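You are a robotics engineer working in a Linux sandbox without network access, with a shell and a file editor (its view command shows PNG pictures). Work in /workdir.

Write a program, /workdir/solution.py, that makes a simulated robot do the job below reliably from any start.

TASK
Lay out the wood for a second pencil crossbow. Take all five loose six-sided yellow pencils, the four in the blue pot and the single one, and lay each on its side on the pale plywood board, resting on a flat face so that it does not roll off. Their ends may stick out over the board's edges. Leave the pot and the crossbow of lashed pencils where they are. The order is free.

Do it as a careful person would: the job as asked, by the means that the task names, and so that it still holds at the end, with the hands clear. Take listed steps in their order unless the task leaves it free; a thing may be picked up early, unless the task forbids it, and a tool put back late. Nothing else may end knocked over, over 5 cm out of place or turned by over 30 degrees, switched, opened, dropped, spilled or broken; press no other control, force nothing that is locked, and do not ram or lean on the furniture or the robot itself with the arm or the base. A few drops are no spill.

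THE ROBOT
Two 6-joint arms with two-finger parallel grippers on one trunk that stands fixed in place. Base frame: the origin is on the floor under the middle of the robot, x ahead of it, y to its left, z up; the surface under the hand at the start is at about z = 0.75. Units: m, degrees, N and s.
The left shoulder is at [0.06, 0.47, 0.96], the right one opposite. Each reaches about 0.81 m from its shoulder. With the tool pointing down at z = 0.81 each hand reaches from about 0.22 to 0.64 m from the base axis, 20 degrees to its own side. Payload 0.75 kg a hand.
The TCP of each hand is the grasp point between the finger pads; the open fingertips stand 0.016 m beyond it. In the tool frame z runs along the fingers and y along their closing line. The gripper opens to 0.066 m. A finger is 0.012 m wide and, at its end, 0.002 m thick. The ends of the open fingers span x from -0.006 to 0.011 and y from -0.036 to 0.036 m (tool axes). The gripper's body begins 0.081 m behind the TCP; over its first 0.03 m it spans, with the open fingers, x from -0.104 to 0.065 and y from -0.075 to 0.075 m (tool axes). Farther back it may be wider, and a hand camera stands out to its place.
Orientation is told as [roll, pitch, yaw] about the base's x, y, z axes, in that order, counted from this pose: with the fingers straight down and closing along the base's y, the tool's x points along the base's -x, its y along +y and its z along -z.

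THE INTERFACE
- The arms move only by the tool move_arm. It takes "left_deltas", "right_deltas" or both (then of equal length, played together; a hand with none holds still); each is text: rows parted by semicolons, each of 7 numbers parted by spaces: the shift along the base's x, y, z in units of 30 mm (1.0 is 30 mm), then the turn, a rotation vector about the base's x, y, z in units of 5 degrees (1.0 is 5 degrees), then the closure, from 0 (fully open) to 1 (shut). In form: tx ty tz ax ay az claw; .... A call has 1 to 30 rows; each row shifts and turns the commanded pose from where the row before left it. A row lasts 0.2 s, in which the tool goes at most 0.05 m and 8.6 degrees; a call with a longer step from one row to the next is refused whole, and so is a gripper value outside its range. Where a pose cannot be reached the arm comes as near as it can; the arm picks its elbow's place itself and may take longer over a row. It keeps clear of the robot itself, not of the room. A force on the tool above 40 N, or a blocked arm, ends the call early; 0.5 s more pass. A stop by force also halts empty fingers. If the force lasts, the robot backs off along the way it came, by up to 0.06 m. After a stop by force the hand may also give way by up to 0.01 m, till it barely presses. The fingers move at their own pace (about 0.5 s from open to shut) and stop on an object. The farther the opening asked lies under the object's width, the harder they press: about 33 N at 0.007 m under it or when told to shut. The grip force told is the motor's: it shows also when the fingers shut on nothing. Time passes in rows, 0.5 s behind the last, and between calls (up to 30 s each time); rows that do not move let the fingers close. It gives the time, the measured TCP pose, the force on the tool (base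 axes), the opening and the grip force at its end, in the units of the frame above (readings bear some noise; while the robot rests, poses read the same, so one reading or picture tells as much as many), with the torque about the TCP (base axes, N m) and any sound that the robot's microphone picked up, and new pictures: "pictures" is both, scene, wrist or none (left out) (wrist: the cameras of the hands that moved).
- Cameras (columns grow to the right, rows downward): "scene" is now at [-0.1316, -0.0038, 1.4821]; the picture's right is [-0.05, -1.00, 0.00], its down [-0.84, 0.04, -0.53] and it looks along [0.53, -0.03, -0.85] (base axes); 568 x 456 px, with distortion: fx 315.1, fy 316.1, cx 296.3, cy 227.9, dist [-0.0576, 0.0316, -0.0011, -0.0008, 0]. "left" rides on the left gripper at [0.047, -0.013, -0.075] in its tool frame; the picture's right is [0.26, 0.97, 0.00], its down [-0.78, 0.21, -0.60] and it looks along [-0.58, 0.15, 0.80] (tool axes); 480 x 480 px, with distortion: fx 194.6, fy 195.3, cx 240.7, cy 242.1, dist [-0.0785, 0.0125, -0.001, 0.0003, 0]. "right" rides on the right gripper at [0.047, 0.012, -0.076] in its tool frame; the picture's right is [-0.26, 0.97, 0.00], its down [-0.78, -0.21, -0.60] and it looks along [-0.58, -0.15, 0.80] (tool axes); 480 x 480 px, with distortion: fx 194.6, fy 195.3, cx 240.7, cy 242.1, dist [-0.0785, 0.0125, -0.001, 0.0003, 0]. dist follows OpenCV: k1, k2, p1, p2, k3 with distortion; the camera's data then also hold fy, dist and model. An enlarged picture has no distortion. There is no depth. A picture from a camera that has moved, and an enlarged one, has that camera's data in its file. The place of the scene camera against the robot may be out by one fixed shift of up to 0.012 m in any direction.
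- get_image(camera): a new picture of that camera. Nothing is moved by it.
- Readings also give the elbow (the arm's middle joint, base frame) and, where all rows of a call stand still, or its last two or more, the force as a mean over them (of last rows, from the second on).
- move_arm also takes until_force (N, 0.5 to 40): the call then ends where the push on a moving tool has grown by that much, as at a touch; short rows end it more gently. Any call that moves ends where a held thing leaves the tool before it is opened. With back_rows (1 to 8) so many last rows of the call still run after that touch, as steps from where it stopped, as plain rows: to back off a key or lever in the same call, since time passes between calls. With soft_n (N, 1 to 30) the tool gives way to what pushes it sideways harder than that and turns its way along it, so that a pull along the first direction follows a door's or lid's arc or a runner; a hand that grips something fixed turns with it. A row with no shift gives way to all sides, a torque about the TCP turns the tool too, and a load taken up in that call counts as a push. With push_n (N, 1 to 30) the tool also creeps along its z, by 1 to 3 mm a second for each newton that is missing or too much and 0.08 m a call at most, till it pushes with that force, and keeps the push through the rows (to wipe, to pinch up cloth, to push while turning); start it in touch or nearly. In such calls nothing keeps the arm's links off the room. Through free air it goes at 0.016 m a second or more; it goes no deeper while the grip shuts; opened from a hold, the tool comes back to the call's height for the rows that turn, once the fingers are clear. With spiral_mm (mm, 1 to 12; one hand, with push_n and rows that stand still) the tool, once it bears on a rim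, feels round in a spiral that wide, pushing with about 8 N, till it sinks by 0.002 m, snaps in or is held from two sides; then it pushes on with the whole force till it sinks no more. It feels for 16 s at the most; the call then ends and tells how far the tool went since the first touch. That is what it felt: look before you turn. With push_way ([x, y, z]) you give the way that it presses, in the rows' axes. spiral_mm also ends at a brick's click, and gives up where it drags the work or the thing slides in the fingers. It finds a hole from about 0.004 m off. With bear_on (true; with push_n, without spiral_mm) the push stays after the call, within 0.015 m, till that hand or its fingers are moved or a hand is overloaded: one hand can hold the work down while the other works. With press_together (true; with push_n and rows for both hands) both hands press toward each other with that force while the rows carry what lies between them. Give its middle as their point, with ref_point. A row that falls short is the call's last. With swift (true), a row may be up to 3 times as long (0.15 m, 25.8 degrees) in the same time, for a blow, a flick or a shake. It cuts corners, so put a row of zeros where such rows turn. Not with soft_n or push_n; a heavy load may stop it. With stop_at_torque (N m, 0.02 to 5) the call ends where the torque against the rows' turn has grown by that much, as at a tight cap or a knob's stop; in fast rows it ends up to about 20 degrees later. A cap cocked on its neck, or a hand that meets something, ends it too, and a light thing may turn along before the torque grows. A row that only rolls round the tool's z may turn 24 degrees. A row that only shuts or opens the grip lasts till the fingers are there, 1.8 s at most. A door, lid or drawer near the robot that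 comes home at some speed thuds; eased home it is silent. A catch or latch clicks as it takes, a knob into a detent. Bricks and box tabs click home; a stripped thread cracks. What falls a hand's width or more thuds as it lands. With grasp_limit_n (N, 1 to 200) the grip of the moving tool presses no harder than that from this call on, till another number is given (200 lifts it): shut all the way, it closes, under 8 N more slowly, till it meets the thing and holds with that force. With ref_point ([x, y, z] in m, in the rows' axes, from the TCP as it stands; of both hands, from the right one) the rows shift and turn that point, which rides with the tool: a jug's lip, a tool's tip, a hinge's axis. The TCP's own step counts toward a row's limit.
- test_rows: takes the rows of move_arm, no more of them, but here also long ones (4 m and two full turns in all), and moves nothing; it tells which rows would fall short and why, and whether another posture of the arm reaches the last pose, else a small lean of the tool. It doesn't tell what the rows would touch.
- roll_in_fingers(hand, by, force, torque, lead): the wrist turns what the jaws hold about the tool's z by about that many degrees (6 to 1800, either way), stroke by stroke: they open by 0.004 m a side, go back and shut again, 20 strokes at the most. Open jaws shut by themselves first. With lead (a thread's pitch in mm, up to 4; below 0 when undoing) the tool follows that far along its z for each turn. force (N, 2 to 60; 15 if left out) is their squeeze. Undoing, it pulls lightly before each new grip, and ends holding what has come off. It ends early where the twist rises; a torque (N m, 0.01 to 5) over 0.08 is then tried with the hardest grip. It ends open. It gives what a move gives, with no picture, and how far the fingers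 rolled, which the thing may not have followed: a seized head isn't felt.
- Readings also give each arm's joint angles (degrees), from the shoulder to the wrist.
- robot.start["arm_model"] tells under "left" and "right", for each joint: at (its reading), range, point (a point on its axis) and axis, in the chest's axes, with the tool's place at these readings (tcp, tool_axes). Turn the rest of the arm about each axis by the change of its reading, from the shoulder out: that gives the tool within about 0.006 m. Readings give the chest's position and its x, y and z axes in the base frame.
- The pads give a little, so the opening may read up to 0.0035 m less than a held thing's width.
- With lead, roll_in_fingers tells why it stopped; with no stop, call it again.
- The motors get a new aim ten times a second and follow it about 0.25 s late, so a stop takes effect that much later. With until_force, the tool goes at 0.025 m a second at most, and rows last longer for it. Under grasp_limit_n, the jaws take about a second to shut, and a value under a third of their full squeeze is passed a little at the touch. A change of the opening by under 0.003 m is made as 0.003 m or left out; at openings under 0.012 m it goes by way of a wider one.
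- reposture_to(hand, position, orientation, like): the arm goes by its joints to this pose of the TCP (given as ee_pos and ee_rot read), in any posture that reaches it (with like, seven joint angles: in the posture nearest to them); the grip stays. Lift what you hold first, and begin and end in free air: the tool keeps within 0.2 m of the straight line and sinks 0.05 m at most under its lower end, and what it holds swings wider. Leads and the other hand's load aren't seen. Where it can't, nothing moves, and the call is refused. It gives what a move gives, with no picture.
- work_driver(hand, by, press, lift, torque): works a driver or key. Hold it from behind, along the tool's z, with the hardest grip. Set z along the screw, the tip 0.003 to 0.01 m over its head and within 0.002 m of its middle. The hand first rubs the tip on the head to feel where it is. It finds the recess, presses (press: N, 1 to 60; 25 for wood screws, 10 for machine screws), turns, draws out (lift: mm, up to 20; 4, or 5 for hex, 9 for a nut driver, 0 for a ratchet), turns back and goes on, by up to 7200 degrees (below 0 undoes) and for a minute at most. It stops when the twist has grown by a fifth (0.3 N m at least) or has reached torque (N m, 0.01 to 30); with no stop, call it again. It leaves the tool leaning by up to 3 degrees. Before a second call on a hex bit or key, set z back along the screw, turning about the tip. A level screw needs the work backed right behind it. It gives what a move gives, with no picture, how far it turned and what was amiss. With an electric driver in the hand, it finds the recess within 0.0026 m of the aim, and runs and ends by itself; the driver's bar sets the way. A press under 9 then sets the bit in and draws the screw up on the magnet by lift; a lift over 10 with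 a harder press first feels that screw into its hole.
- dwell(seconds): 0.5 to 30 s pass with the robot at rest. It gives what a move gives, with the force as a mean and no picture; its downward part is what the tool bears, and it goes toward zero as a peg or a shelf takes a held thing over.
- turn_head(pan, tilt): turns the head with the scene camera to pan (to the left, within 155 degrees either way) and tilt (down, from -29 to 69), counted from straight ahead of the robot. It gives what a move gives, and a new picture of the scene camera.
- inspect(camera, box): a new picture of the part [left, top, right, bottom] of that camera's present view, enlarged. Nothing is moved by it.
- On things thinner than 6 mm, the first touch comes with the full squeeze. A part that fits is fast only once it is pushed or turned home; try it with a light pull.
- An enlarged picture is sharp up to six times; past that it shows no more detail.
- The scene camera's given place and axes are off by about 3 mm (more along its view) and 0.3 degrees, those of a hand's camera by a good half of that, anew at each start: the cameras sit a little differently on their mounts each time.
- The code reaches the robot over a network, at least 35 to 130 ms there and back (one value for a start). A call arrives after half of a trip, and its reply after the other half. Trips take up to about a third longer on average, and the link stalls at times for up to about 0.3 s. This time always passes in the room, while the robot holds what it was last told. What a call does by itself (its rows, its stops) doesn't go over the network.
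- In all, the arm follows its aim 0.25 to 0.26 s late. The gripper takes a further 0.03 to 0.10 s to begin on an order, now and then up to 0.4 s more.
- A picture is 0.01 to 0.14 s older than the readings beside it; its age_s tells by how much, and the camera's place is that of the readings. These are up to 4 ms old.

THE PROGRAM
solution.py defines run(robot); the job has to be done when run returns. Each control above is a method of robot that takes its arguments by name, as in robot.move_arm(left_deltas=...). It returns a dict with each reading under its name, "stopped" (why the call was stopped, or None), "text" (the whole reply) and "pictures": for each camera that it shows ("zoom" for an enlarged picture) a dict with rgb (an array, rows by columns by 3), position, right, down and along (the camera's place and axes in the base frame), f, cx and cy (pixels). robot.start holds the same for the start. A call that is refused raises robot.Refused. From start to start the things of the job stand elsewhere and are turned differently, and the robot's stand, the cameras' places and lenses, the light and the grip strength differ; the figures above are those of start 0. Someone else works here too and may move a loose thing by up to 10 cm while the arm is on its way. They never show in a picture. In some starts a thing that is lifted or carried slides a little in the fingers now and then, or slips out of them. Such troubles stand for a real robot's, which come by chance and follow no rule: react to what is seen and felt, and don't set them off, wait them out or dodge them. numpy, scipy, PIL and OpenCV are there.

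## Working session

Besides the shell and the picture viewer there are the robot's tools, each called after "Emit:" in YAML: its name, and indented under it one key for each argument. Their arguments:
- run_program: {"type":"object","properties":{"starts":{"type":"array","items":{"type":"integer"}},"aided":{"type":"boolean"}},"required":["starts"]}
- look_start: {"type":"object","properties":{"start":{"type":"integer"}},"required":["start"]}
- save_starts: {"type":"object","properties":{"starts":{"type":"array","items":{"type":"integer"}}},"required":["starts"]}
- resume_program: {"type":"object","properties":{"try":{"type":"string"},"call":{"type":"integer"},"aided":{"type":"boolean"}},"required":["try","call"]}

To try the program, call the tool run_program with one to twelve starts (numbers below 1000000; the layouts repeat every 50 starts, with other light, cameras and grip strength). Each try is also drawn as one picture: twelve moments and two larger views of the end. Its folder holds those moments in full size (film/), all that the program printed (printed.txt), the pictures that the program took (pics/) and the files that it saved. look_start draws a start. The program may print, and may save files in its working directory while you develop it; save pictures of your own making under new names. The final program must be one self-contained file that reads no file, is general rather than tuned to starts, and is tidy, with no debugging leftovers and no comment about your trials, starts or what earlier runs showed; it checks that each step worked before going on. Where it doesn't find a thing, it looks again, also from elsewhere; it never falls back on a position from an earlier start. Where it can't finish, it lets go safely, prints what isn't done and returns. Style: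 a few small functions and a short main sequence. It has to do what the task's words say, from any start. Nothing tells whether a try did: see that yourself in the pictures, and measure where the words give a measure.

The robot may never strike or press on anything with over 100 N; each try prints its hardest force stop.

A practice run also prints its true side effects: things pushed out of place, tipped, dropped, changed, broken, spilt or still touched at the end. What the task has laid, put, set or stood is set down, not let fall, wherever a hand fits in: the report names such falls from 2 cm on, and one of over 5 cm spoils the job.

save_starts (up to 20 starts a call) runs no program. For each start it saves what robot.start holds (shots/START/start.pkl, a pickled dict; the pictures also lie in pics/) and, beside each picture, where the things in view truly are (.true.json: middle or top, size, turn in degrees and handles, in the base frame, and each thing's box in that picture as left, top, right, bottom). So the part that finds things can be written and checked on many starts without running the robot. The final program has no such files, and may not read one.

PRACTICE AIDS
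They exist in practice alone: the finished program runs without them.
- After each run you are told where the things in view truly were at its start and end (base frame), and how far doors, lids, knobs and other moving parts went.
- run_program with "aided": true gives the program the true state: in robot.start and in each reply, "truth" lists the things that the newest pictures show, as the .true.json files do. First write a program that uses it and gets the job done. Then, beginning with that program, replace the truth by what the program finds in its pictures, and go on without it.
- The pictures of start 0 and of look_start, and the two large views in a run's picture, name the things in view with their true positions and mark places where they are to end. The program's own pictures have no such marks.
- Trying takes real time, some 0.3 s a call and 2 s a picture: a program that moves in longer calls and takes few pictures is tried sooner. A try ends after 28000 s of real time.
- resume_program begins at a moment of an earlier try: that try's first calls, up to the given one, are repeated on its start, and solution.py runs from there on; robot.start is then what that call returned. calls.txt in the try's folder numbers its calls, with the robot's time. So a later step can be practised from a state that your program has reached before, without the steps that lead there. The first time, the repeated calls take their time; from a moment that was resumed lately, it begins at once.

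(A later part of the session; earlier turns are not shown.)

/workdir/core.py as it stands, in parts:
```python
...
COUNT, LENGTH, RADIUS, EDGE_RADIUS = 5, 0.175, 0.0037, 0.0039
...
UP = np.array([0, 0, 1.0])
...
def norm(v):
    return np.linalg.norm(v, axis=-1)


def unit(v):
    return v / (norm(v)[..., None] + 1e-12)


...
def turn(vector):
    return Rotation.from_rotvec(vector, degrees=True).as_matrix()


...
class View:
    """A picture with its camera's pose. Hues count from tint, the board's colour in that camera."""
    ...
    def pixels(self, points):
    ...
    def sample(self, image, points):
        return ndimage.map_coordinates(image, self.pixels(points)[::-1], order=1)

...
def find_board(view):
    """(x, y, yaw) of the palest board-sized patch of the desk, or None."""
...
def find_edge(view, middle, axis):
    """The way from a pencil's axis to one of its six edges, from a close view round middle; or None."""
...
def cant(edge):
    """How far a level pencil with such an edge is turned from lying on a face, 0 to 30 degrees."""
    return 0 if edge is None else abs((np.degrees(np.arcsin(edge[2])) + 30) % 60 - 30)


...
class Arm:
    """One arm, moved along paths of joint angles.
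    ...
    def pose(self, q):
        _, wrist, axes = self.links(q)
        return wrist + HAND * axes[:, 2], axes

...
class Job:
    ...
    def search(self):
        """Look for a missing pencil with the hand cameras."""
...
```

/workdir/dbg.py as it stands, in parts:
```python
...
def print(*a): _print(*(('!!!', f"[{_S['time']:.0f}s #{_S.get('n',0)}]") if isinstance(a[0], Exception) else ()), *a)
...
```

```bash
cd /workdir && cat dbg.py mk.sh ed.py; cat an15.py an16.py an18.py vw.py
```

```text
# ======== debug wrapper
import pickle, time, traceback
np.set_printoptions(suppress=True, precision=4, linewidth=200)
_S = dict(truth={}, time=0, views=[], t0=time.time())
def _p(*a): print(f"[{_S['time']:.0f}s #{_S.get('n',0)}]", *a)
def _mm(v): return (np.array(v) * 1000).round(1)
class _Spy:
    def __init__(s, r): s.r = r; s.start = r.start; s.Refused = r.Refused; s.note(r.start)
    def note(s, x):
        _S['time'] = x.get('time', _S['time'])
        if x.get('truth') and x.get('pictures'):
            names = {t['name'] for t in x['truth']}
            for n in names: _S['truth'][n] = [t for t in x['truth'] if t['name'] == n]
        if x.get('stopped'): _p('STOPPED', x['stopped'])
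        for l in x.get('text', '').split('\n'):
            if 'reach' in l or 'sound' in l or 'hear' in l or 'short' in l: _p('TEXT', l[:200])
    def __getattr__(s, n):
        def f(**k):
            x = getattr(s.r, n)(**k); _S['n'] = _S.get('n', 0) + 1; s.note(x); _S['last'] = x; return x
        return f
def _err(p):
    T = _S['truth'].get('yellow pencil')
    if not T: return ''
    t = min(T, key=lambda t: norm(p.centre - t['centre'])); return f"err {_mm(p.centre - t['centre'])} tilt {t['tilt']}"
def _wrap(cls, name, after):
    f = getattr(cls, name)
    def g(self, *a, **k):
        t = time.process_time(); r = f(self, *a, **k); _S['cpu'] = round(time.process_time() - t, 1); after(self, r, *a); return r
    setattr(cls, name, g)
def _keep(self, v, *a): _S['views'].append(dict(n=_S['n'], cam=getattr(self, 'name', 'scene'), picture=v.picture, position=v.position, axes=v.axes, tint=self.tint, truth=dict(_S['truth'])))
_wrap(Arm, 'look', _keep); _wrap(Head, 'look', _keep)
_wrap(Job, 'calibrate', lambda s, r: _p('calib', *[f"\n   {a.name} {a.error[:6].round(2)} {_mm(a.error[6:9])} {a.error[9:].round(2)}" for a in s.arms], _mm(s.head.error[:3]), s.head.error[3:].round(2), 'cpu', _S['cpu']))
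def _survey(s, r):
    T = _S['truth']; e = ''
    if T: e = f"board err {_mm(s.board[:2] - T['plywood board'][0]['centre'][:2])} {(s.board[2] - T['plywood board'][0]['yaw'] + 90) % 180 - 90:.1f} pot err {_mm(s.pot[:2] - T['pencil pot'][0]['centre'][:2])}"
    _p('survey', s.board.round(3), s.pot[:2].round(3), e, 'potted', len(s.potted or []), 'strays', [p.centre.round(3) for p in s.strays], 'laid', [(*_mm(to_board(p.centre, s.board)[:2]).round().tolist(), round((np.degrees(np.arctan2(p.axis[1], p.axis[0])) - s.board[2] + 45) % 180 - 45)) for p in s.laid])
_wrap(Job, 'survey', _survey)
_wrap(Job, 'scan', lambda s, r, *a: _p('scan cpu', _S['cpu'], *[f"\n   {p.centre.round(3)} lean {np.degrees(np.arccos(p.axis[2])):.1f} {_err(p)}" for p in r]))
_wrap(Job, 'choose', lambda s, r, *a: _p('choose', r[0].name, r[1].centre.round(3), 'q', r[2].grip.round(), 'held', _mm(r[2].held.centre), r[2].held.axis.round(2), 'cost', round(r[2].cost, 2), 'row', s.row_turn, 'cpu', _S['cpu']))
def _at(tag):
    return lambda s, r, g, *a: _p('  ', tag, 'off', _mm(s.pose(s.joints)[0] - s.pose(g)[0]), 'F', _S['last'].get(s.name + '_ft_force'), 'w', s.width, *(['q', g.round()] if tag == 'settle' else []))
_wrap(Arm, 'close_in', _at('settle'))
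_bhm = board_has_moved
def board_has_moved(view, board):
    r = _bhm(view, board); _p('   hover check', r); return r
_fe = find_edge
def find_edge(view, middle, axis):
    r = _fe(view, middle, axis); _S['views'].append(dict(n=_S['n'], cam='zoom', picture=view.picture, position=view.position, axes=view.axes, tint=_S['views'][-1]['tint'], middle=middle, axis=axis, truth=dict(_S['truth'])))
    if r is None or middle[2] < .785: _p('   edge', None if r is None else round(cant(r)))
    return r
_print = print
def print(*a): _print(*(('!!!', f"[{_S['time']:.0f}s #{_S.get('n',0)}]") if isinstance(a[0], Exception) else ()), *a)
_run = run
def run(robot):
    import contextlib, io
    buf = io.StringIO()
    with contextlib.redirect_stdout(buf):
        try: _run(_Spy(robot))
        except Exception: _print('!!!', traceback.format_exc())
    open('log.txt', 'w').write(buf.getvalue())
    lines = buf.getvalue().strip().split('\n'); _print(*[l[:150] for l in lines[:-1] if l.startswith('!!!')], lines[-1], sep='\n')
    pickle.dump(_S['views'], open('views.pkl', 'wb'))
    print('real', round(time.time() - _S['t0']), 'sim', _S['time'])
#!/bin/sh
cd /workdir; if [ "$1" = dbg ]; then cat core.py dbg.py > solution.py; else cp core.py solution.py; fi; python3 -c "import solution"
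class F:
    def __init__(s,p='core.py'): s.p=p; s.s=open(p).read()
    def rep(s,a,b):
        if s.s.count(a)!=1: print('!!! MISS',s.s.count(a),a[:70]); return
        s.s=s.s.replace(a,b); s.save()
    def cut(s,a,b,t):
        i=s.s.index(a); j=s.s.index(b,i) if b else len(s.s)
        s.s=s.s[:i]+t+s.s[j:]; s.save()
    def save(s): open(s.p,'w').write(s.s)
f=F(); rep=f.rep; cut=f.cut
import pickle, sys, numpy as np, cv2
from core import *
ims=[]
for a in sys.argv[1:]:
    V=pickle.load(open(f'runs/{a}/views.pkl','rb'))
    v=[v for v in V if v['cam']=='scene'][-1]; w=View(v['picture'],v['position'],v['axes'],v['tint'])
    b=find_board(w); u,vv=map(int,w.pixels(np.array([b[0],b[1],.762]))); R=60;K=2.2
    def crop(a): return cv2.resize(a[vv-R:vv+R,u-R:u+R],None,fx=K,fy=K,interpolation=cv2.INTER_CUBIC)
    ims.append(np.vstack([crop(v['picture']['rgb']),crop(np.dstack([w.yellow*255]*3).astype(np.uint8))]))
cv2.imwrite('/tmp/a.jpg',np.hstack(ims)[...,::-1])
import pickle, sys, re, numpy as np
from core import *
class R: start=pickle.load(open('shots/0/start.pkl','rb'))
A={n:Arm(R,n) for n in('left','right')}
for a in sys.argv[1:]:
    V=pickle.load(open(f'runs/{a}/views.pkl','rb')); T=[v for v in V if v['cam']=='scene'][-1]['truth']['yellow pencil']
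    for l in open(f'runs/{a}/log.txt'):
        if 'choose' in l:
            arm=A[l.split('choose ')[1].split()[0]]; h=[np.array(x.split(),float) for x in re.findall(r'\[([^\]]*)\]',l.split('held')[1])]
            g=arm.pose(np.array(re.search(r' q \[([^\]]*)\]',l)[1].split(),float))[1][:,1]
        m=re.search(r'settle.* w (0.00\d*) q \[(.*)\]',l)
        if m:
            p,ax=arm.pose(np.array(m[2].split(),float)); c=p+ax@h[0]/1000; d=ax@h[1]; t=min(T,key=lambda t:norm(c-t['centre']))
            print(a,'grip dir',round(np.degrees(np.arctan2(g[1],g[0]))%180),'w',m[1],'roll',round(np.degrees(np.arcsin(ax[2,1]))),'rel yaw',round((t['yaw']-np.degrees(np.arctan2(d[1],d[0])))%180),t['foot_top_z'])
"""rectified zoom strips with fitted hexagon lines -> /tmp/a.jpg"""
import pickle, sys, numpy as np, cv2
from core import *
rows=[]
for a in sys.argv[1:]:
    ims=[]
    for v in [v for v in pickle.load(open(f'runs/{a}/views.pkl','rb')) if v['cam']=='zoom'][:10]:
        w=View(v['picture'],v['position'],v['axes'],v['tint']); m,ax=v['middle'],v['axis']
        across=unit(np.cross(ax,w.position-m)); toward=np.cross(across,ax)
        P=m+np.linspace(-.012,.012,100)[:,None,None]*ax+np.linspace(-.01,.01,104)[:,None]*across
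        im=np.dstack([w.sample(w.rgb[...,c],P) for c in range(3)]).clip(0,255).astype(np.uint8); e=find_edge(w,m,ax)
        bar=np.zeros((60,104,3),np.uint8)
        if e is not None:
            pts=np.array([[52+20*(turn(k*60*ax)@e)@across,30-20*(turn(k*60*ax)@e)@toward] for k in range(6)])
            cv2.polylines(bar,[pts.round().astype(np.int32)],True,(255,255,255),1,cv2.LINE_AA)
        ims.append(np.vstack([im,bar]))
    rows.append(np.hstack(ims+[0*ims[0]]*(10-len(ims))))
cv2.imwrite('/tmp/a.jpg',np.vstack(rows)[...,::-1])
"""vw.py run n1 n2 ... : pictures (top) and yellow masks (bottom) -> /tmp/a.png"""
import pickle, sys, numpy as np, cv2
from core import *
ims=[]
for a in sys.argv[1:]:
    if not a.isdigit(): V=pickle.load(open(f'runs/{a}/views.pkl','rb')); continue
    v=min(V,key=lambda v:abs(v['n']-int(a))); w=View(v['picture'],v['position'],v['axes'],v['tint']); print(v['n'],v['cam'],v['position'].round(3))
    ims.append(np.vstack([cv2.resize(x,(260,260),interpolation=cv2.INTER_AREA) for x in (v['picture']['rgb'],np.dstack([w.yellow*255,w.yellow*255,w.blue*255]).astype(np.uint8))]))
cv2.imwrite('/tmp/a.jpg',np.hstack(ims)[...,::-1])
```

```bash
cd /workdir && cut -c1-230 runs/011_start12/log.txt | grep -v "^   \[" | head -110
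```

```text
[150s #43] calib 
   left [-0.75 -0.27  0.06  2.48 -0.2   3.01] [ 2.8 -0.2 -3. ] [ 0.01 -0.02 -0.01] 
   right [ 0.75  0.62 -0.4  -2.18  0.08 -2.78] [ 0.4 -2.  -4.5] [-0.47  0.02  0.01] [ 7.7  3.2 -7.4] [-0.39  0.46  0.32] cpu 2.6
[170s #51] scan cpu 0.8 
[170s #51] survey [  0.342   0.104 -73.928] [ 0.271 -0.154] board err [ 1. -2.] 0.1 pot err [ 0.7 -3.8] potted 4 strays [array([0.291, 0.293, 0.766])] laid []
[200s #60] scan cpu 0.6 
[200s #60] choose left [0.292 0.298 0.754] q [ 36.  17. 134.  -0.  29.  36.] held [ 2.   0.  11.3] [1. 0. 0.] cost 2.3 row 0 cpu 0.7
[212s #65]    settle off [ 1.1 -0.5  2.1] F [2.2, -3.3, 15.7] w 0.0245 q [ 36.  17. 134.  -0.  29.  36.]
[222s #71]    hover check False
[226s #74]    settle off [-0.1 -0.5  1.2] F [2.4, -2.4, 5.6] w 0.0065 q [ 48.  39.  86.   0.  54. -26.]
[231s #78]    edge 1
[262s #89] scan cpu 0.8 
[262s #89] survey [  0.342   0.104 -73.941] [ 0.271 -0.154] board err [ 0.9 -2.1] 0.1 pot err [ 0.7 -3.9] potted 4 strays [] laid [(-1.0, 38.0, 0)]
[262s #89] choose right [ 0.279 -0.177  0.84 ] q [ 17.  22. 132.  82.  76.  28.] held [-45.6   0.   37. ] [ 0.87  0.   -0.5 ] cost 2.46 row 0 cpu 0.8
[277s #95]    settle off [-0.3 -0.  -0.6] F [3.7, -1.5, 6.4] w 0.0236 q [ 17.  22. 132.  82.  76.  28.]
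[297s #103]    hover check False
[301s #106]    settle off [ 0.1 -0.3  1.1] F [-13.4, -16.7, 4.6] w 0.006 q [ 50.  60.  51.  33.  62. -68.]
[306s #110]    edge 1
[342s #122] scan cpu 0.7 
[342s #122] survey [  0.342   0.104 -73.945] [ 0.271 -0.154] board err [ 0.9 -2.1] 0.1 pot err [ 1.3 -4.4] potted 3 strays [] laid [(-1.0, 37.0, 0), (1.0, 21.0, -1)]
[342s #122] choose right [ 0.245 -0.16   0.84 ] q [ 26.  20. 133.  80.  75.  15.] held [-51.1  -0.   23.7] [ 0.97  0.   -0.26] cost 2.08 row 0 cpu 0.6
[356s #128]    settle off [ 1.1  0.  -0.4] F [5.4, 0.1, 5.6] w 0.0243 q [ 26.  20. 133.  80.  75.  15.]
[376s #136]    hover check False
[379s #138]    settle off [1.1 0.6 1.7] F [4.6, 5.5, 6.3] w 0.0065 q [ 56.  56.  54.  13.  60. -55.]
[384s #142]    edge 2
[418s #153] scan cpu 0.6 
[418s #153] survey [  0.342   0.104 -74.037] [ 0.271 -0.156] board err [ 0.9 -2.3] -0.0 pot err [ 1.4 -5.6] potted 2 strays [] laid [(-1.0, 37.0, 0), (0.0, 21.0, -1), (-1.0, 1.0, 0)]
[418s #153] choose right [ 0.297 -0.145  0.84 ] q [ 24.  27. 122.  86.  76.  47.] held [-51.1   0.   23.7] [ 0.97  0.   -0.26] cost 1.94 row 0 cpu 0.4
[432s #158]    settle off [-0.2 -0.9 -0.8] F [-1.3, -2.5, 5.5] w 0.0243 q [ 24.  27. 122.  86.  76.  47.]
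[449s #165]    hover check False
[453s #167]    settle off [-0.1 -1.3 -0.6] F [-2.4, -3.9, 5.0] w 0.006 q [ 56.  58.  50.  18.  68. -55.]
[457s #171]    edge 28
!!! [457s #171] the pencil has not come to rest on a face
[496s #184] scan cpu 0.7 
[496s #184] survey [  0.343   0.105 -73.637] [ 0.272 -0.155] board err [ 0.8 -2.4] 0.4 pot err [ 1.6 -5.5] potted 1 strays [] laid [(-1.0, 37.0, 0), (0.0, 21.0, -1), (-0.0, 1.0, 0)]
[496s #184] choose right [ 0.262 -0.126  0.84 ] q [ 34.  28. 107.  63.  80.  51.] held [-51.1   0.   23.7] [ 0.97  0.   -0.26] cost 1.94 row 0 cpu 0.2
[507s #189]    settle off [ 0.1 -0.1 -0.2] F [5.1, 2.4, 4.1] w 0.024 q [ 34.  28. 107.  63.  80.  51.]
[523s #196]    hover check False
[527s #199]    settle off [1.6 1.2 5. ] F [-11.2, -18.4, 8.7] w 0.0061 q [ 62.  46.  76.  -0.  36. -46.]
[531s #203]    edge 10
[564s #214] scan cpu 0.4
[564s #214] survey [  0.343   0.106 -73.53 ] [ 0.273 -0.154] board err [ 1.2 -2.1] 0.5 pot err [ 2.8 -3.9] potted 0 strays [array([0.334, 0.103, 0.766])] laid [(-1.0, 37.0, 0), (1.0, 21.0, -1), (-4.0, 0.0, 3), (5.0, -19.0, 2)]
[595s #223] scan cpu 1.0 
[595s #223] choose left [0.331 0.102 0.766] q [ 56.  46.  74.  -0.  60. -16.] held [62.  -0.  11.3] [-1.  0.  0.] cost 14.96 row 0 cpu 0.4
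[606s #228]    settle off [-0.7 -1.4  1.8] F [0.9, -2.9, 8.9] w 0.0145 q [ 56.  46.  74.  -0.  60. -16.]
!!! [612s #229] the left hand does not hold a pencil
[650s #242] scan cpu 0.4
[650s #242] survey [  0.345   0.106 -73.089] [ 0.273 -0.154] board err [ 0.5 -2.7] -0.1 pot err [ 2.9 -4. ] potted 0 strays [] laid [(-1.0, 36.0, 0), (1.0, 20.0, -2), (-0.0, 4.0, 1), (-32.0, -14.0, 1)]
[688s #257] scan cpu 1.1 
!!! [688s #257] the pencil is no longer where it was seen
[721s #269] scan cpu 0.4
[721s #269] survey [  0.345   0.106 -73.087] [ 0.273 -0.154] board err [ 0.5 -2.7] -0.1 pot err [ 2.9 -3.9] potted 0 strays [] laid [(-1.0, 36.0, 0), (1.0, 20.0, -2), (-0.0, 4.0, 1), (-31.0, -14.0, 0)]
[773s #285] scan cpu 0.9 
!!! [773s #285] the pencil is no longer where it was seen
[804s #297] scan cpu 0.5
[804s #297] survey [  0.345   0.106 -73.08 ] [ 0.273 -0.154] board err [ 0.5 -2.7] -0.1 pot err [ 2.9 -3.9] potted 0 strays [] laid [(-1.0, 36.0, 0), (1.0, 20.0, -2), (-1.0, 4.0, 1), (-31.0, -14.0, 0)]
[861s #315] scan cpu 1.0 
[861s #315] choose left [0.341 0.086 0.761] q [ 61.  47.  73. -14.  57.  -7.] held [62.  -0.1  9.8] [-1.  0.  0.] cost 12.12 row 0 cpu 0.4
[875s #321]    settle off [ 0.9 -3.1  9. ] F [-7.9, 10.4, 13.0] w 0.0139 q [ 61.  47.  73. -14.  57.  -7.]
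!!! [880s #322] the left hand does not hold a pencil
[909s #334] scan cpu 0.4
[909s #334] survey [  0.343   0.107 -73.839] [ 0.273 -0.154] board err [ 0.5 -1.8] 0.2 pot err [ 2.8 -4. ] potted 0 strays [array([0.338, 0.103, 0.766])] laid [(-1.0, 37.0, 0), (2.0, 19.0, -3), (0.0, 7.0, -1), (-1.0, -15.0, -4)]
[943s #344] scan cpu 0.8 
[943s #344] choose left [0.34  0.093 0.762] q [ 51.  32. 103.  -1.  48. -23.] held [-58.    0.    9.5] [1. 0. 0.] cost 14.07 row 0 cpu 0.4
[955s #349]    settle off [ 1.2 -0.6  4.6] F [-1.1, 1.2, 15.2] w 0.0143 q [ 51.  32. 103.  -1.  48. -23.]
!!! [960s #350] the left hand does not hold a pencil
[990s #362] scan cpu 0.4
[990s #362] survey [  0.345   0.107 -74.247] [ 0.273 -0.154] board err [ 0.9 -1.8] -0.2 pot err [ 2.8 -3.9] potted 0 strays [] laid [(-1.0, 36.0, 0), (2.0, 22.0, -4), (1.0, 7.0, -3), (-22.0, -5.0, 1)]
[1038s #375] scan cpu 1.0 
!!! [1038s #375] the pencil is no longer where it was seen
Not done: 4 of the five pencils have been laid on the board.
```

```bash
cd /workdir && python3 an16.py 011_start10 011_start12 011_start13
```

```text
011_start10 grip dir 90 w 0.0063 roll 0 rel yaw 88 [0.762, 0.769]
011_start10 grip dir 5 w 0.0059 roll 24 rel yaw 89 [0.76, 0.77]
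011_start10 grip dir 2 w 0.0059 roll 25 rel yaw 89 [0.76, 0.77]
011_start10 grip dir 50 w 0.0059 roll 25 rel yaw 91 [0.762, 0.769]
011_start10 grip dir 18 w 0.0063 roll 8 rel yaw 88 [0.76, 0.77]
011_start10 grip dir 31 w 0.0066 roll -1 rel yaw 89 [0.76, 0.77]
011_start10 grip dir 30 w 0.0066 roll 0 rel yaw 89 [0.76, 0.77]
011_start10 grip dir 31 w 0.0063 roll -1 rel yaw 90 [0.762, 0.769]
011_start12 grip dir 90 w 0.0065 roll 0 rel yaw 88 [0.762, 0.769]
011_start12 grip dir 18 w 0.006 roll 8 rel yaw 87 [0.762, 0.769]
011_start12 grip dir 32 w 0.0065 roll -1 rel yaw 90 [0.761, 0.771]
011_start12 grip dir 16 w 0.006 roll 7 rel yaw 89 [0.761, 0.771]
011_start12 grip dir 44 w 0.0061 roll -16 rel yaw 89 [0.761, 0.771]
011_start13 grip dir 90 w 0.0064 roll 0 rel yaw 90 [0.762, 0.769]
011_start13 grip dir 6 w 0.0061 roll -24 rel yaw 90 [0.76, 0.77]
011_start13 grip dir 32 w 0.0067 roll 0 rel yaw 90 [0.76, 0.77]
011_start13 grip dir 136 w 0.0067 roll -1 rel yaw 91 [0.76, 0.77]
011_start13 grip dir 160 w 0.0064 roll -7 rel yaw 90 [0.76, 0.77]
011_start13 grip dir 25 w 0.0064 roll 8 rel yaw 90 [0.76, 0.77]
```

```bash
cd /workdir && python3 an18.py 011_start10 011_start12 011_start13 && grep -E "edge|!!!|choose" runs/011_start10/log.txt | cut -c1-170 && grep -E "edge|!!!|choose" runs/011_start13/log.txt | cut -c1-170
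```

```text
[178s #56] choose left [0.293 0.197 0.754] q [  44.   30.  110.   13.   52. -145.] held [ 2.8  0.  12.5] [ 0.97  0.   -0.26] cost 2.67 row 0 cpu 0.7
[206s #72]    edge 1
[238s #83] choose right [ 0.282 -0.279  0.84 ] q [ -5.  16. 143.  74.  78.  25.] held [-45.6   0.   37. ] [ 0.87  0.   -0.5 ] cost 2.28 row 0 cpu 0.9
[275s #102]    edge 18
!!! [275s #102] the pencil has not come to rest on a face
[305s #114] choose right [ 0.3   -0.245  0.84 ] q [  6.  18. 137.  82.  74.  40.] held [-51.1   0.   23.7] [ 0.97  0.   -0.26] cost 1.75 row 0 cpu 0.7
[342s #132]    edge 20
!!! [342s #132] the pencil has not come to rest on a face
[378s #146] choose right [ 0.263 -0.227  0.84 ] q [ 22.  24. 114.  50.  89.  42.] held [-51.1   0.   23.7] [ 0.97  0.   -0.26] cost 2.28 row 0 cpu 0.4
[412s #165]    edge 18
!!! [412s #165] the pencil has not come to rest on a face
[452s #179] choose right [ 0.25  -0.266  0.84 ] q [ -0.  20. 145.  72.  83.   1.] held [-51.1  -0.   23.7] [ 0.97  0.   -0.26] cost 2.07 row 0 cpu 0.2
[495s #201]    edge 1
[546s #219] choose right [ 0.335 -0.062  0.766] q [46. 38. 91. 20. 49. 92.] held [30.1  0.  20.5] [0.97 0.   0.26] cost 9.08 row 0 cpu 0.5
[570s #235]    edge 14
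[617s #253] choose right [ 0.349 -0.051  0.766] q [49. 42. 84. 18. 51. 98.] held [ 1.1 -0.  12.8] [-0.97  0.   -0.26] cost 8.33 row 0 cpu 0.5
[641s #269]    edge 1
[688s #286] choose right [ 0.317 -0.07   0.766] q [ 44.  34.  99.  21.  46. -91.] held [-55.1   0.   28.1] [ 0.97  0.   -0.26] cost 5.58 row 0 cpu 0.5
[712s #303]    edge 1
[186s #58] choose left [0.391 0.251 0.754] q [29. 37. 97.  8. 60. 24.] held [ 1.1 -0.  12.8] [-0.97  0.   -0.26] cost 1.83 row 0 cpu 0.8
[213s #75]    edge 0
[241s #86] choose right [ 0.376 -0.224  0.84 ] q [  6.  25. 122.  80.  76.  37.] held [-45.6   0.   37. ] [ 0.87  0.   -0.5 ] cost 2.29 row 0 cpu 0.8
[291s #108]    edge 25
!!! [291s #108] the pencil has not come to rest on a face
[327s #121] choose right [ 0.342 -0.205  0.84 ] q [ 16.  19. 119.  62.  71.  30.] held [-45.6   0.   37. ] [ 0.87  0.   -0.5 ] cost 2.19 row 0 cpu 0.5
[366s #140]    edge 3
[428s #161] choose left [0.378 0.137 0.766] q [ 60.  40.  87. -17.  59. -64.] held [59.1  0.  28.3] [-0.97  0.   -0.26] cost 9.45 row 0 cpu 1.3
[457s #178]    edge 2
[488s #189] choose right [ 0.394 -0.204  0.84 ] q [ 13.  22. 133. 111.  65.  39.] held [-51.1  -0.   23.7] [ 0.97  0.   -0.26] cost 2.24 row 0 cpu 0.4
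[533s #209]    edge 1
[569s #221] choose right [ 0.355 -0.173  0.84 ] q [ 21.  26. 110.  67.  73.  47.] held [-51.1   0.   23.7] [ 0.97  0.   -0.26] cost 1.99 row 0 cpu 0.1
[607s #241]    edge 3
```

View /tmp/a.jpg

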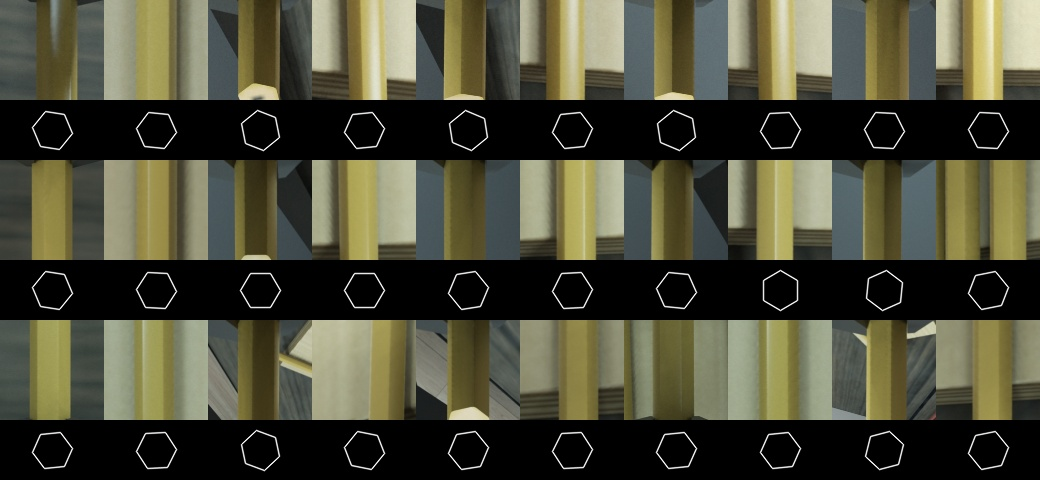

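```bash
cd /workdir && cat > an19.py <<'E'
"""after-release zooms: measured cant vs truth then and at later views"""
import pickle, sys, numpy as np
from core import *
for a in sys.argv[1:]:
    V=pickle.load(open(f'runs/{a}/views.pkl','rb'))
    for i,v in enumerate(V):
        if v['cam']!='zoom' or v['middle'][2]>.785: continue
        w=View(v['picture'],v['position'],v['axes'],v['tint']); m,ax=v['middle'],v['axis']; e=find_edge(w,m,ax)
        side=unit(np.cross(ax,UP)); d=w.position-m
        out=[]
        for u in [v]+[x for x in V[i+1:] if x['cam']=='scene'][:2]:
            T=u['truth'].get('yellow pencil')
            if not T: continue
            t=min(T,key=lambda t:norm(np.cross(t['centre']-m,ax))); out.append(f"{(t['centre']-m)@side*1000:.0f}mm z{t['centre'][2]} {t['foot_top_z']} y{round((t['yaw']-np.degrees(np.arctan2(ax[1],ax[0])))%180)}")
        print(a[4:],v['n'],'cam',round(np.degrees(np.arctan2(d@side,d[2]))),'cant',round(cant(e)),*out,sep=' | ')
E
python3 an19.py 011_start10 011_start12 011_start13; python3 - <<'E'
import pickle
V=pickle.load(open('/workdir/runs/011_start12/views.pkl','rb'))
print(V[-1]['truth']['yellow pencil'][0])
E
```

```text
start10 | 72 | cam | -7 | cant | 1 | -1mm z0.766 [0.762, 0.769] y90 | -1mm z0.766 [0.762, 0.769] y90 | -1mm z0.766 [0.762, 0.769] y90
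start10 | 102 | cam | -12 | cant | 18 | 2mm z0.765 [0.76, 0.77] y89 | 2mm z0.765 [0.76, 0.77] y89 | 2mm z0.765 [0.76, 0.77] y89
start10 | 132 | cam | -14 | cant | 20 | 2mm z0.765 [0.76, 0.77] y90 | 2mm z0.765 [0.76, 0.77] y90 | 2mm z0.765 [0.76, 0.77] y90
start10 | 165 | cam | -14 | cant | 18 | 1mm z0.766 [0.762, 0.769] y88 | 1mm z0.766 [0.762, 0.769] y88 | -0mm z0.766 [0.762, 0.769] y89
start10 | 201 | cam | -1 | cant | 1 | -0mm z0.765 [0.76, 0.77] y89 | -0mm z0.765 [0.76, 0.77] y89 | -0mm z0.765 [0.76, 0.77] y89
start10 | 235 | cam | 4 | cant | 14 | -1mm z0.765 [0.76, 0.77] y89 | -1mm z0.765 [0.76, 0.77] y89 | -1mm z0.765 [0.76, 0.77] y89
start10 | 269 | cam | -5 | cant | 1 | 1mm z0.765 [0.76, 0.77] y89 | 1mm z0.765 [0.76, 0.77] y89 | 4mm z0.765 [0.76, 0.77] y88
start10 | 303 | cam | 5 | cant | 1 | 0mm z0.766 [0.762, 0.769] y90 | 0mm z0.766 [0.762, 0.769] y90
start12 | 78 | cam | -5 | cant | 1 | -1mm z0.766 [0.762, 0.769] y90 | -1mm z0.766 [0.762, 0.769] y90 | -1mm z0.766 [0.762, 0.769] y90
start12 | 110 | cam | 1 | cant | 1 | -1mm z0.765 [0.76, 0.77] y89 | -1mm z0.765 [0.76, 0.77] y89 | -1mm z0.765 [0.76, 0.77] y89
start12 | 142 | cam | 6 | cant | 2 | 1mm z0.765 [0.76, 0.77] y90 | 1mm z0.765 [0.76, 0.77] y90 | -0mm z0.765 [0.76, 0.77] y90
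start12 | 171 | cam | -2 | cant | 28 | -0mm z0.766 [0.762, 0.769] y88 | -0mm z0.766 [0.762, 0.769] y88 | -3mm z0.765 [0.76, 0.77] y90
start12 | 203 | cam | 20 | cant | 10 | 0mm z0.765 [0.76, 0.77] y89 | 0mm z0.765 [0.76, 0.77] y89 | -2mm z0.766 [0.762, 0.769] y91
start13 | 75 | cam | 4 | cant | 0 | 2mm z0.766 [0.762, 0.769] y90 | 2mm z0.766 [0.762, 0.769] y90 | 2mm z0.766 [0.762, 0.769] y90
start13 | 108 | cam | 25 | cant | 25 | -1mm z0.765 [0.76, 0.77] y91 | -1mm z0.765 [0.76, 0.77] y91 | -1mm z0.765 [0.76, 0.77] y91
start13 | 140 | cam | 7 | cant | 3 | -0mm z0.765 [0.76, 0.77] y90 | -0mm z0.765 [0.76, 0.77] y90 | -0mm z0.765 [0.76, 0.77] y90
start13 | 178 | cam | 4 | cant | 2 | 1mm z0.765 [0.76, 0.77] y90 | 1mm z0.765 [0.76, 0.77] y90 | 1mm z0.765 [0.76, 0.77] y90
start13 | 209 | cam | 11 | cant | 1 | -2mm z0.765 [0.76, 0.77] y90 | -2mm z0.765 [0.76, 0.77] y90 | -2mm z0.765 [0.76, 0.77] y90
start13 | 241 | cam | -1 | cant | 3 | -1mm z0.765 [0.76, 0.77] y89 | -1mm z0.765 [0.76, 0.77] y89
{'name': 'yellow pencil', 'centre': [0.367, 0.114, 0.765], 'size': [0.008, 0.007, 0.175], 'yaw': 11.0, 'tilt': 90, 'foot_top_z': [0.76, 0.77]}
```

```bash
cd /workdir && cat > an20.py <<'E'
"""an20.py run n n .. : big rectified strips + profile plots -> /tmp/a.jpg"""
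import pickle, sys, numpy as np, cv2
from core import *
ims=[]
for a in sys.argv[1:]:
    if not a.isdigit(): V=[v for v in pickle.load(open(f'runs/{a}/views.pkl','rb')) if v['cam']=='zoom']; continue
    v=min(V,key=lambda v:abs(v['n']-int(a)))
    w=View(v['picture'],v['position'],v['axes'],v['tint']); m,ax=v['middle'],v['axis']
    across=unit(np.cross(ax,w.position-m)); toward=np.cross(across,ax)
    P=m+np.linspace(-.022,.022,330)[:,None,None]*ax+np.linspace(-.01,.01,150)[:,None]*across
    im=np.dstack([w.sample(w.rgb[...,c],P) for c in range(3)]).clip(0,255).astype(np.uint8); e=find_edge(w,m,ax)
    bar=np.zeros((80,150,3),np.uint8)
    for ee,col in ((turn(30*ax)@UP,(0,255,0)),(e,(255,255,255))):
        pts=np.array([[75+29*(turn(k*60*ax)@ee)@across,40-29*(turn(k*60*ax)@ee)@toward] for k in range(6)])
        cv2.polylines(bar,[pts.round().astype(np.int32)],True,col,1,cv2.LINE_AA)
    ims.append(np.vstack([im,bar])); print(v['n'],v['picture']['rgb'].shape,round(v['picture']['f']),norm(w.position-m).round(3))
cv2.imwrite('/tmp/a.jpg',np.hstack(ims)[...,::-1])
E
python3 an20.py 011_start10 102 165 235 011_start12 142 171 011_start13 108
```

```text
102 (480, 480, 3) 1081 0.128
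165 (480, 480, 3) 1095 0.138
235 (480, 480, 3) 1114 0.152
142 (480, 480, 3) 1106 0.134
171 (480, 480, 3) 1102 0.137
108 (480, 480, 3) 1092 0.119
```

View /tmp/a.jpg

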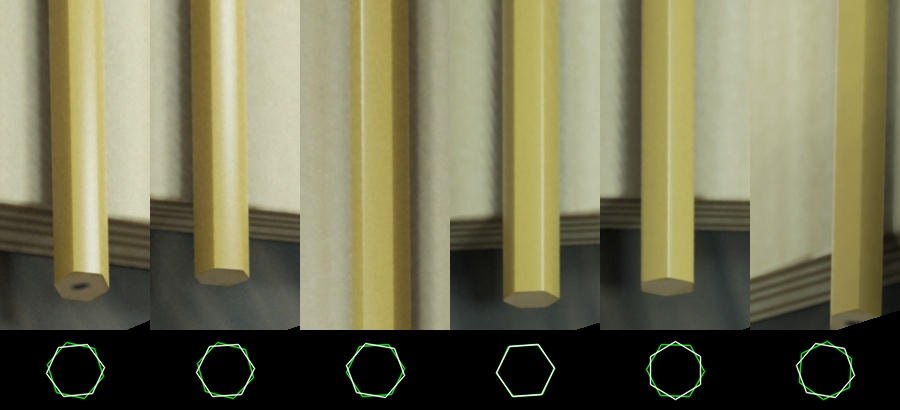

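```bash
cd /workdir
cat > an21.py <<'E'
"""an21.py run n.. : board crop of the scene views -> /tmp/a.jpg"""
import pickle, sys, numpy as np, cv2
from core import *
ims=[]
for a in sys.argv[1:]:
    if not a.isdigit(): V=[v for v in pickle.load(open(f'runs/{a}/views.pkl','rb')) if v['cam']=='scene']; continue
    v=min(V,key=lambda v:abs(v['n']-int(a))); w=View(v['picture'],v['position'],v['axes'],v['tint']); print(v['n'],v['picture']['rgb'].shape,v['picture']['f'],v['tint'])
    b=find_board(w); u,vv=map(int,w.pixels(np.array([b[0],b[1],.762]))); R=60;K=2.2
    def crop(a): return cv2.resize(a[vv-R:vv+R,u-R:u+R],None,fx=K,fy=K,interpolation=cv2.INTER_CUBIC)
    ims.append(np.vstack([crop(v['picture']['rgb']),crop(np.dstack([w.yellow*255]*3).astype(np.uint8))]))
cv2.imwrite('/tmp/a.jpg',np.hstack(ims)[...,::-1])
E
python3 an21.py 011_start12 176 207 236 365
```

```text
177 (453, 568, 3) 477.3 [209.52219 210.6846  179.60449]
207 (453, 568, 3) 477.3 [209.52219 210.6846  179.60449]
235 (453, 568, 3) 477.3 [209.52219 210.6846  179.60449]
356 (453, 568, 3) 477.3 [209.52219 210.6846  179.60449]
```

View /tmp/a.jpg

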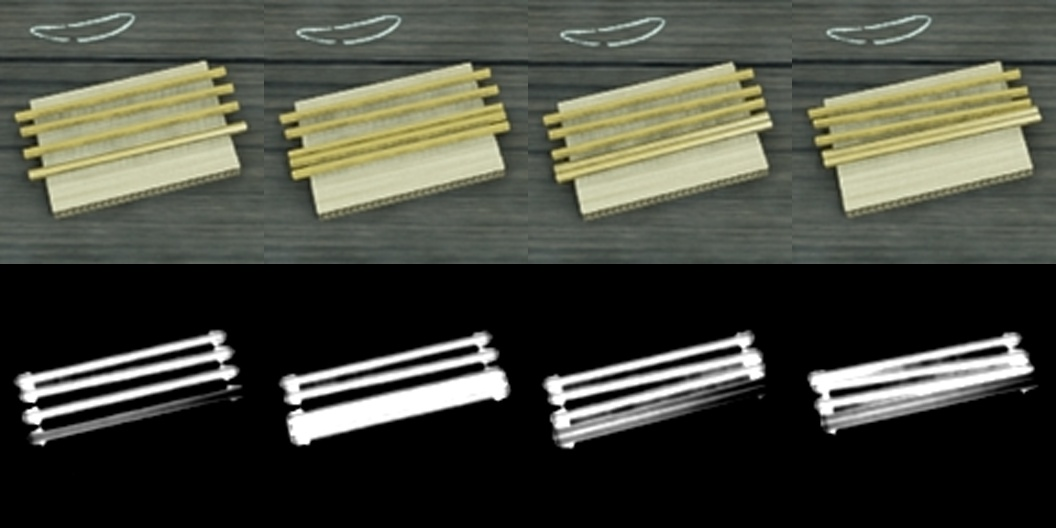

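```bash
cd /workdir && cat > zset.py <<'E'
"""collect all zooms into /tmp/z.pkl"""
import pickle, glob, sys
Z=[]
for p in sorted(glob.glob('runs/01*/views.pkl')+glob.glob('runs/02*/views.pkl')):
    V=pickle.load(open(p,'rb'))
    for v in V:
        if v['cam']=='zoom' and 'middle' in v: Z.append(dict(v,run=p.split('/')[1]))
pickle.dump(Z,open('/tmp/z.pkl','wb')); print(len(Z))
E
python3 zset.py
cat > e2.py <<'E'
import pickle, sys, numpy as np, cv2
from core import *
import core
def find_edge2(view, middle, axis, dbg=None):
    across = unit(np.cross(axis, view.position - middle))
    toward = np.cross(across, axis)
    nearness = RADIUS / ((view.position - middle) @ toward)
    stations, offsets = np.linspace(-0.007, 0.007, 40)[:, None, None], np.arange(-0.013, 0.013, 0.0001)[:, None]
    slopes = []
    for skew in np.linspace(-0.15, 0.15, 31):
        strip = middle + stations * (axis + skew * across) + offsets * across
        red, blue = (np.median(view.sample(view.rgb[..., c], strip), axis=0) + 4 for c in (0, 2))
        slopes.append(ndimage.gaussian_filter1d([np.log(red), np.minimum(np.log(red / blue), CAP)], 1, order=1))
    shading, colour = max(slopes, key=lambda slope: (slope ** 2).sum())
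    colour = ndimage.gaussian_filter1d(colour, 1.5)
    first, last = max(((i, i + width) for width in range(62, 90) for i in range(len(offsets) - width)),
                      key=lambda ends: max(colour[ends[0]], 0) * -colour[ends[1]])
    def ridges(angle):
        turns = np.radians(angle + np.arange(-120, 120, 60))
        lines = np.sin(turns) / (1 - nearness * np.cos(turns))
        shares = (lines - lines.min()) / np.ptp(lines)
        return np.interp(first + (last - first) * shares[abs(shares - 0.5) < LIM], range(len(offsets)), ndimage.gaussian_filter1d(abs(shading), 1)).sum()
    angle = max(range(0, 60, 2), key=ridges)
    if dbg is not None: dbg.update(first=first,last=last,angle=angle,ratio=ridges(angle)/ridges((angle+30)%60),s=ridges(angle),c=(colour[first],-colour[last]))
    return turn(angle * axis) @ toward
CAP,LIM=9,.38
if __name__=='__main__':
    Z=pickle.load(open('/tmp/z.pkl','rb'))
    for i,v in enumerate(Z):
        w=View(v['picture'],v['position'],v['axes'],v['tint']); m,ax=v['middle'],v['axis']; d={}
        e1=find_edge(w,m,ax); e2=find_edge2(w,m,ax,d)
        diff=abs((np.degrees(np.arccos(np.clip(e1@e2,-1,1)))+30)%60-30); low=m[2]<.785
        if diff>5 or (low and cant(e2)>6) or d['ratio']<2: print(i,v['run'],v['n'],'down' if low else 'hand',*( (round(cant(e1)),round(cant(e2))) if low else ()),'diff',round(diff),'w',d['last']-d['first'],'ang',d['angle'],'ratio',round(d['ratio'],1),np.round(d['c'],3))
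E
python3 e2.py
```

```text
118
6 010_start4 160 hand diff 6 w 86 ang 24 ratio 5.9 [0.13 0.11]
20 010_start6 70 hand diff 12 w 79 ang 16 ratio 32.9 [0.119 0.129]
22 010_start6 102 hand diff 8 w 81 ang 42 ratio 41.7 [0.123 0.096]
30 011_start0 70 hand diff 12 w 79 ang 44 ratio 22.1 [0.124 0.116]
40 011_start10 64 hand diff 6 w 79 ang 44 ratio 38.9 [0.127 0.109]
43 011_start10 102 down 18 2 diff 20 w 73 ang 44 ratio 8.0 [0.049 0.053]
45 011_start10 132 down 20 0 diff 20 w 74 ang 44 ratio 8.2 [0.054 0.06 ]
47 011_start10 165 down 18 0 diff 18 w 72 ang 44 ratio 9.8 [0.056 0.054]
51 011_start10 235 down 14 0 diff 14 w 78 ang 26 ratio 53.5 [0.072 0.051]
54 011_start10 295 hand diff 22 w 68 ang 44 ratio 2.3 [0.027 0.114]
73 011_start12 171 down 28 28 diff 0 w 69 ang 0 ratio 6.9 [0.047 0.07 ]
75 011_start12 203 down 10 6 diff 4 w 70 ang 16 ratio 33.4 [0.062 0.078]
78 011_start13 95 hand diff 6 w 80 ang 42 ratio 46.6 [0.137 0.073]
79 011_start13 108 down 25 1 diff 24 w 65 ang 4 ratio 6.3 [0.069 0.086]
86 011_start13 231 hand diff 6 w 87 ang 32 ratio 11.5 [0.111 0.1  ]
90 011_start7 100 hand diff 30 w 77 ang 20 ratio 1.2 [0.134 0.087]
100 011_start8 107 hand diff 10 w 66 ang 44 ratio 10.7 [0.11  0.073]
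```

```bash
cd /workdir && cat > an22.py <<'E'
import pickle, sys, numpy as np, cv2
from core import *
from e2 import find_edge2
Z=pickle.load(open('/tmp/z.pkl','rb')); ims=[]
for a in sys.argv[1:]:
    v=Z[int(a)]
    w=View(v['picture'],v['position'],v['axes'],v['tint']); m,ax=v['middle'],v['axis']
    across=unit(np.cross(ax,w.position-m)); toward=np.cross(across,ax)
    P=m+np.linspace(-.01,.016,195)[:,None,None]*ax+np.linspace(-.01,.01,150)[:,None]*across
    im=(np.dstack([w.sample(w.rgb[...,c],P) for c in range(3)])*1.3).clip(0,255).astype(np.uint8)
    bar=np.zeros((80,150,3),np.uint8)
    for ee,col in ((find_edge(w,m,ax),(255,0,0)),(find_edge2(w,m,ax),(255,255,255))):
        pts=np.array([[75+29*(turn(k*60*ax)@ee)@across,40-29*(turn(k*60*ax)@ee)@toward] for k in range(6)])
        cv2.polylines(bar,[pts.round().astype(np.int32)],True,col,1,cv2.LINE_AA)
    ims.append(np.vstack([im,bar]))
cv2.imwrite('/tmp/a.jpg',np.hstack(ims)[...,::-1])
E
python3 an22.py 20 22 54 90 100 72
```

```text
(no output)
```

View /tmp/a.jpg

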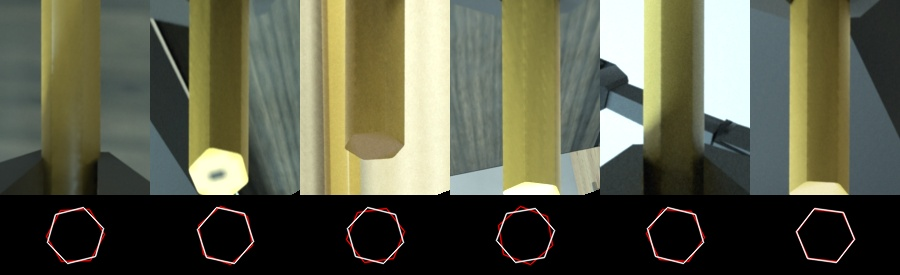

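```bash
cd /workdir && cat > an23.py <<'E'
import pickle, sys, re, numpy as np
from core import *
from e2 import find_edge2
class R: start=pickle.load(open('shots/0/start.pkl','rb'))
A={n:Arm(R,n) for n in('left','right')}
Z=pickle.load(open('/tmp/z.pkl','rb'))
for a in sorted({z['run'] for z in Z}):
    out=[]
    for l in open(f'runs/{a}/log.txt'):
        if 'choose' in l:
            arm=A[l.split('choose ')[1].split()[0]]; ax0=arm.pose(np.array(re.search(r' q \[([^\]]*)\]',l)[1].split(),float))[1]; n0=int(re.search(r'#(\d+)',l)[1]); pot='0.84' in l.split(' q ')[0] or '0.83' in l.split(' q ')[0]
        m=re.search(r'settle.* w (0.00\d*) q \[(.*)\]',l)
        if m:
            v=[z for z in Z if z['run']==a and z['n']>n0][0]; w=View(v['picture'],v['position'],v['axes'],v['tint']); e=find_edge2(w,v['middle'],v['axis'])
            c0=(np.degrees(np.arctan2(np.cross(ax0[:,1],e)@v['axis'],ax0[:,1]@e))+30)%60-30
            g=ax0[:,1]; p,ax=arm.pose(np.array(m[2].split(),float))
            out.append(f"[{round(30-np.degrees(np.arctan2(g[1],g[0]))%60) if pot else 'L'} c{round(c0)} w{float(m[1])*1000:.1f} r{abs(round(np.degrees(np.arcsin(ax[2,1]))))}]")
    print(a[4:],*out)
E
python3 an23.py; grep -n "opening" runs/011_start12/calls.txt | head -3; sed -n 158,168p runs/011_start12/calls.txt | cut -c1-160
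```

```text
start4 [L c0 w6.3 r0] [-7 c-3 w6.5 r0] [28 c29 w6.0 r24] [9 c5 w6.1 r8] [14 c-26 w6.0 r24]
start5 [L c3 w6.4 r0] [27 c-26 w6.0 r24] [29 c-27 w6.0 r24] [11 c13 w6.3 r8] [11 c12 w6.3 r8]
start6 [L c-7 w6.3 r8] [27 c27 w6.0 r24] [13 c19 w6.0 r16] [11 c13 w6.0 r7] [6 c5 w6.3 r0]
start0 [L c7 w6.4 r8] [10 c11 w6.1 r0] [11 c14 w6.1 r8] [-2 c-1 w6.4 r0] [1 c3 w6.4 r0]
start10 [L c4 w6.3 r0] [25 c28 w5.9 r24] [28 c29 w5.9 r25] [-20 c-28 w5.9 r25] [12 c13 w6.3 r8] [L c0 w6.6 r1] [L c0 w6.6 r0] [L c23 w6.3 r1]
start11 [L c-1 w6.6 r9] [-19 c-17 w6.3 r8] [28 c-29 w6.3 r24] [0 c1 w6.6 r0] [-5 c1 w6.6 r0]
start12 [L c1 w6.5 r0] [12 c13 w6.0 r8] [-2 c-2 w6.5 r1] [14 c16 w6.0 r7] [-14 c-15 w6.1 r16]
start13 [L c-2 w6.4 r0] [24 c24 w6.1 r24] [-2 c1 w6.7 r0] [L c0 w6.7 r1] [-10 c-5 w6.4 r7] [5 c12 w6.4 r8]
start7 [L c0 w6.2 r0] [-15 c1 w6.0 r24] [-18 c28 w6.0 r24] [27 c28 w6.0 r24] [9 c8 w6.2 r0]
start8 [L c0 w6.3 r1] [-4 c5 w6.6 r1] [10 c24 w5.9 r24] [-16 c29 w5.9 r16] [-1 c-2 w6.6 r0]
start9 [L c-3 w6.3 r0] [11 c10 w6.0 r8] [15 c18 w6.0 r8] [-4 c-5 w5.7 r1] [3 c-1 w6.6 r0]
158 432.1 s move_arm
159 433.1 s move_arm
160 435.9 s move_arm
161 436.9 s move_arm
162 437.0 s inspect
163 443.9 s move_arm
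164 448.6 s move_arm
165 449.4 s move_arm
166 451.5 s move_arm
167 452.7 s move_arm
168 453.7 s move_arm
```

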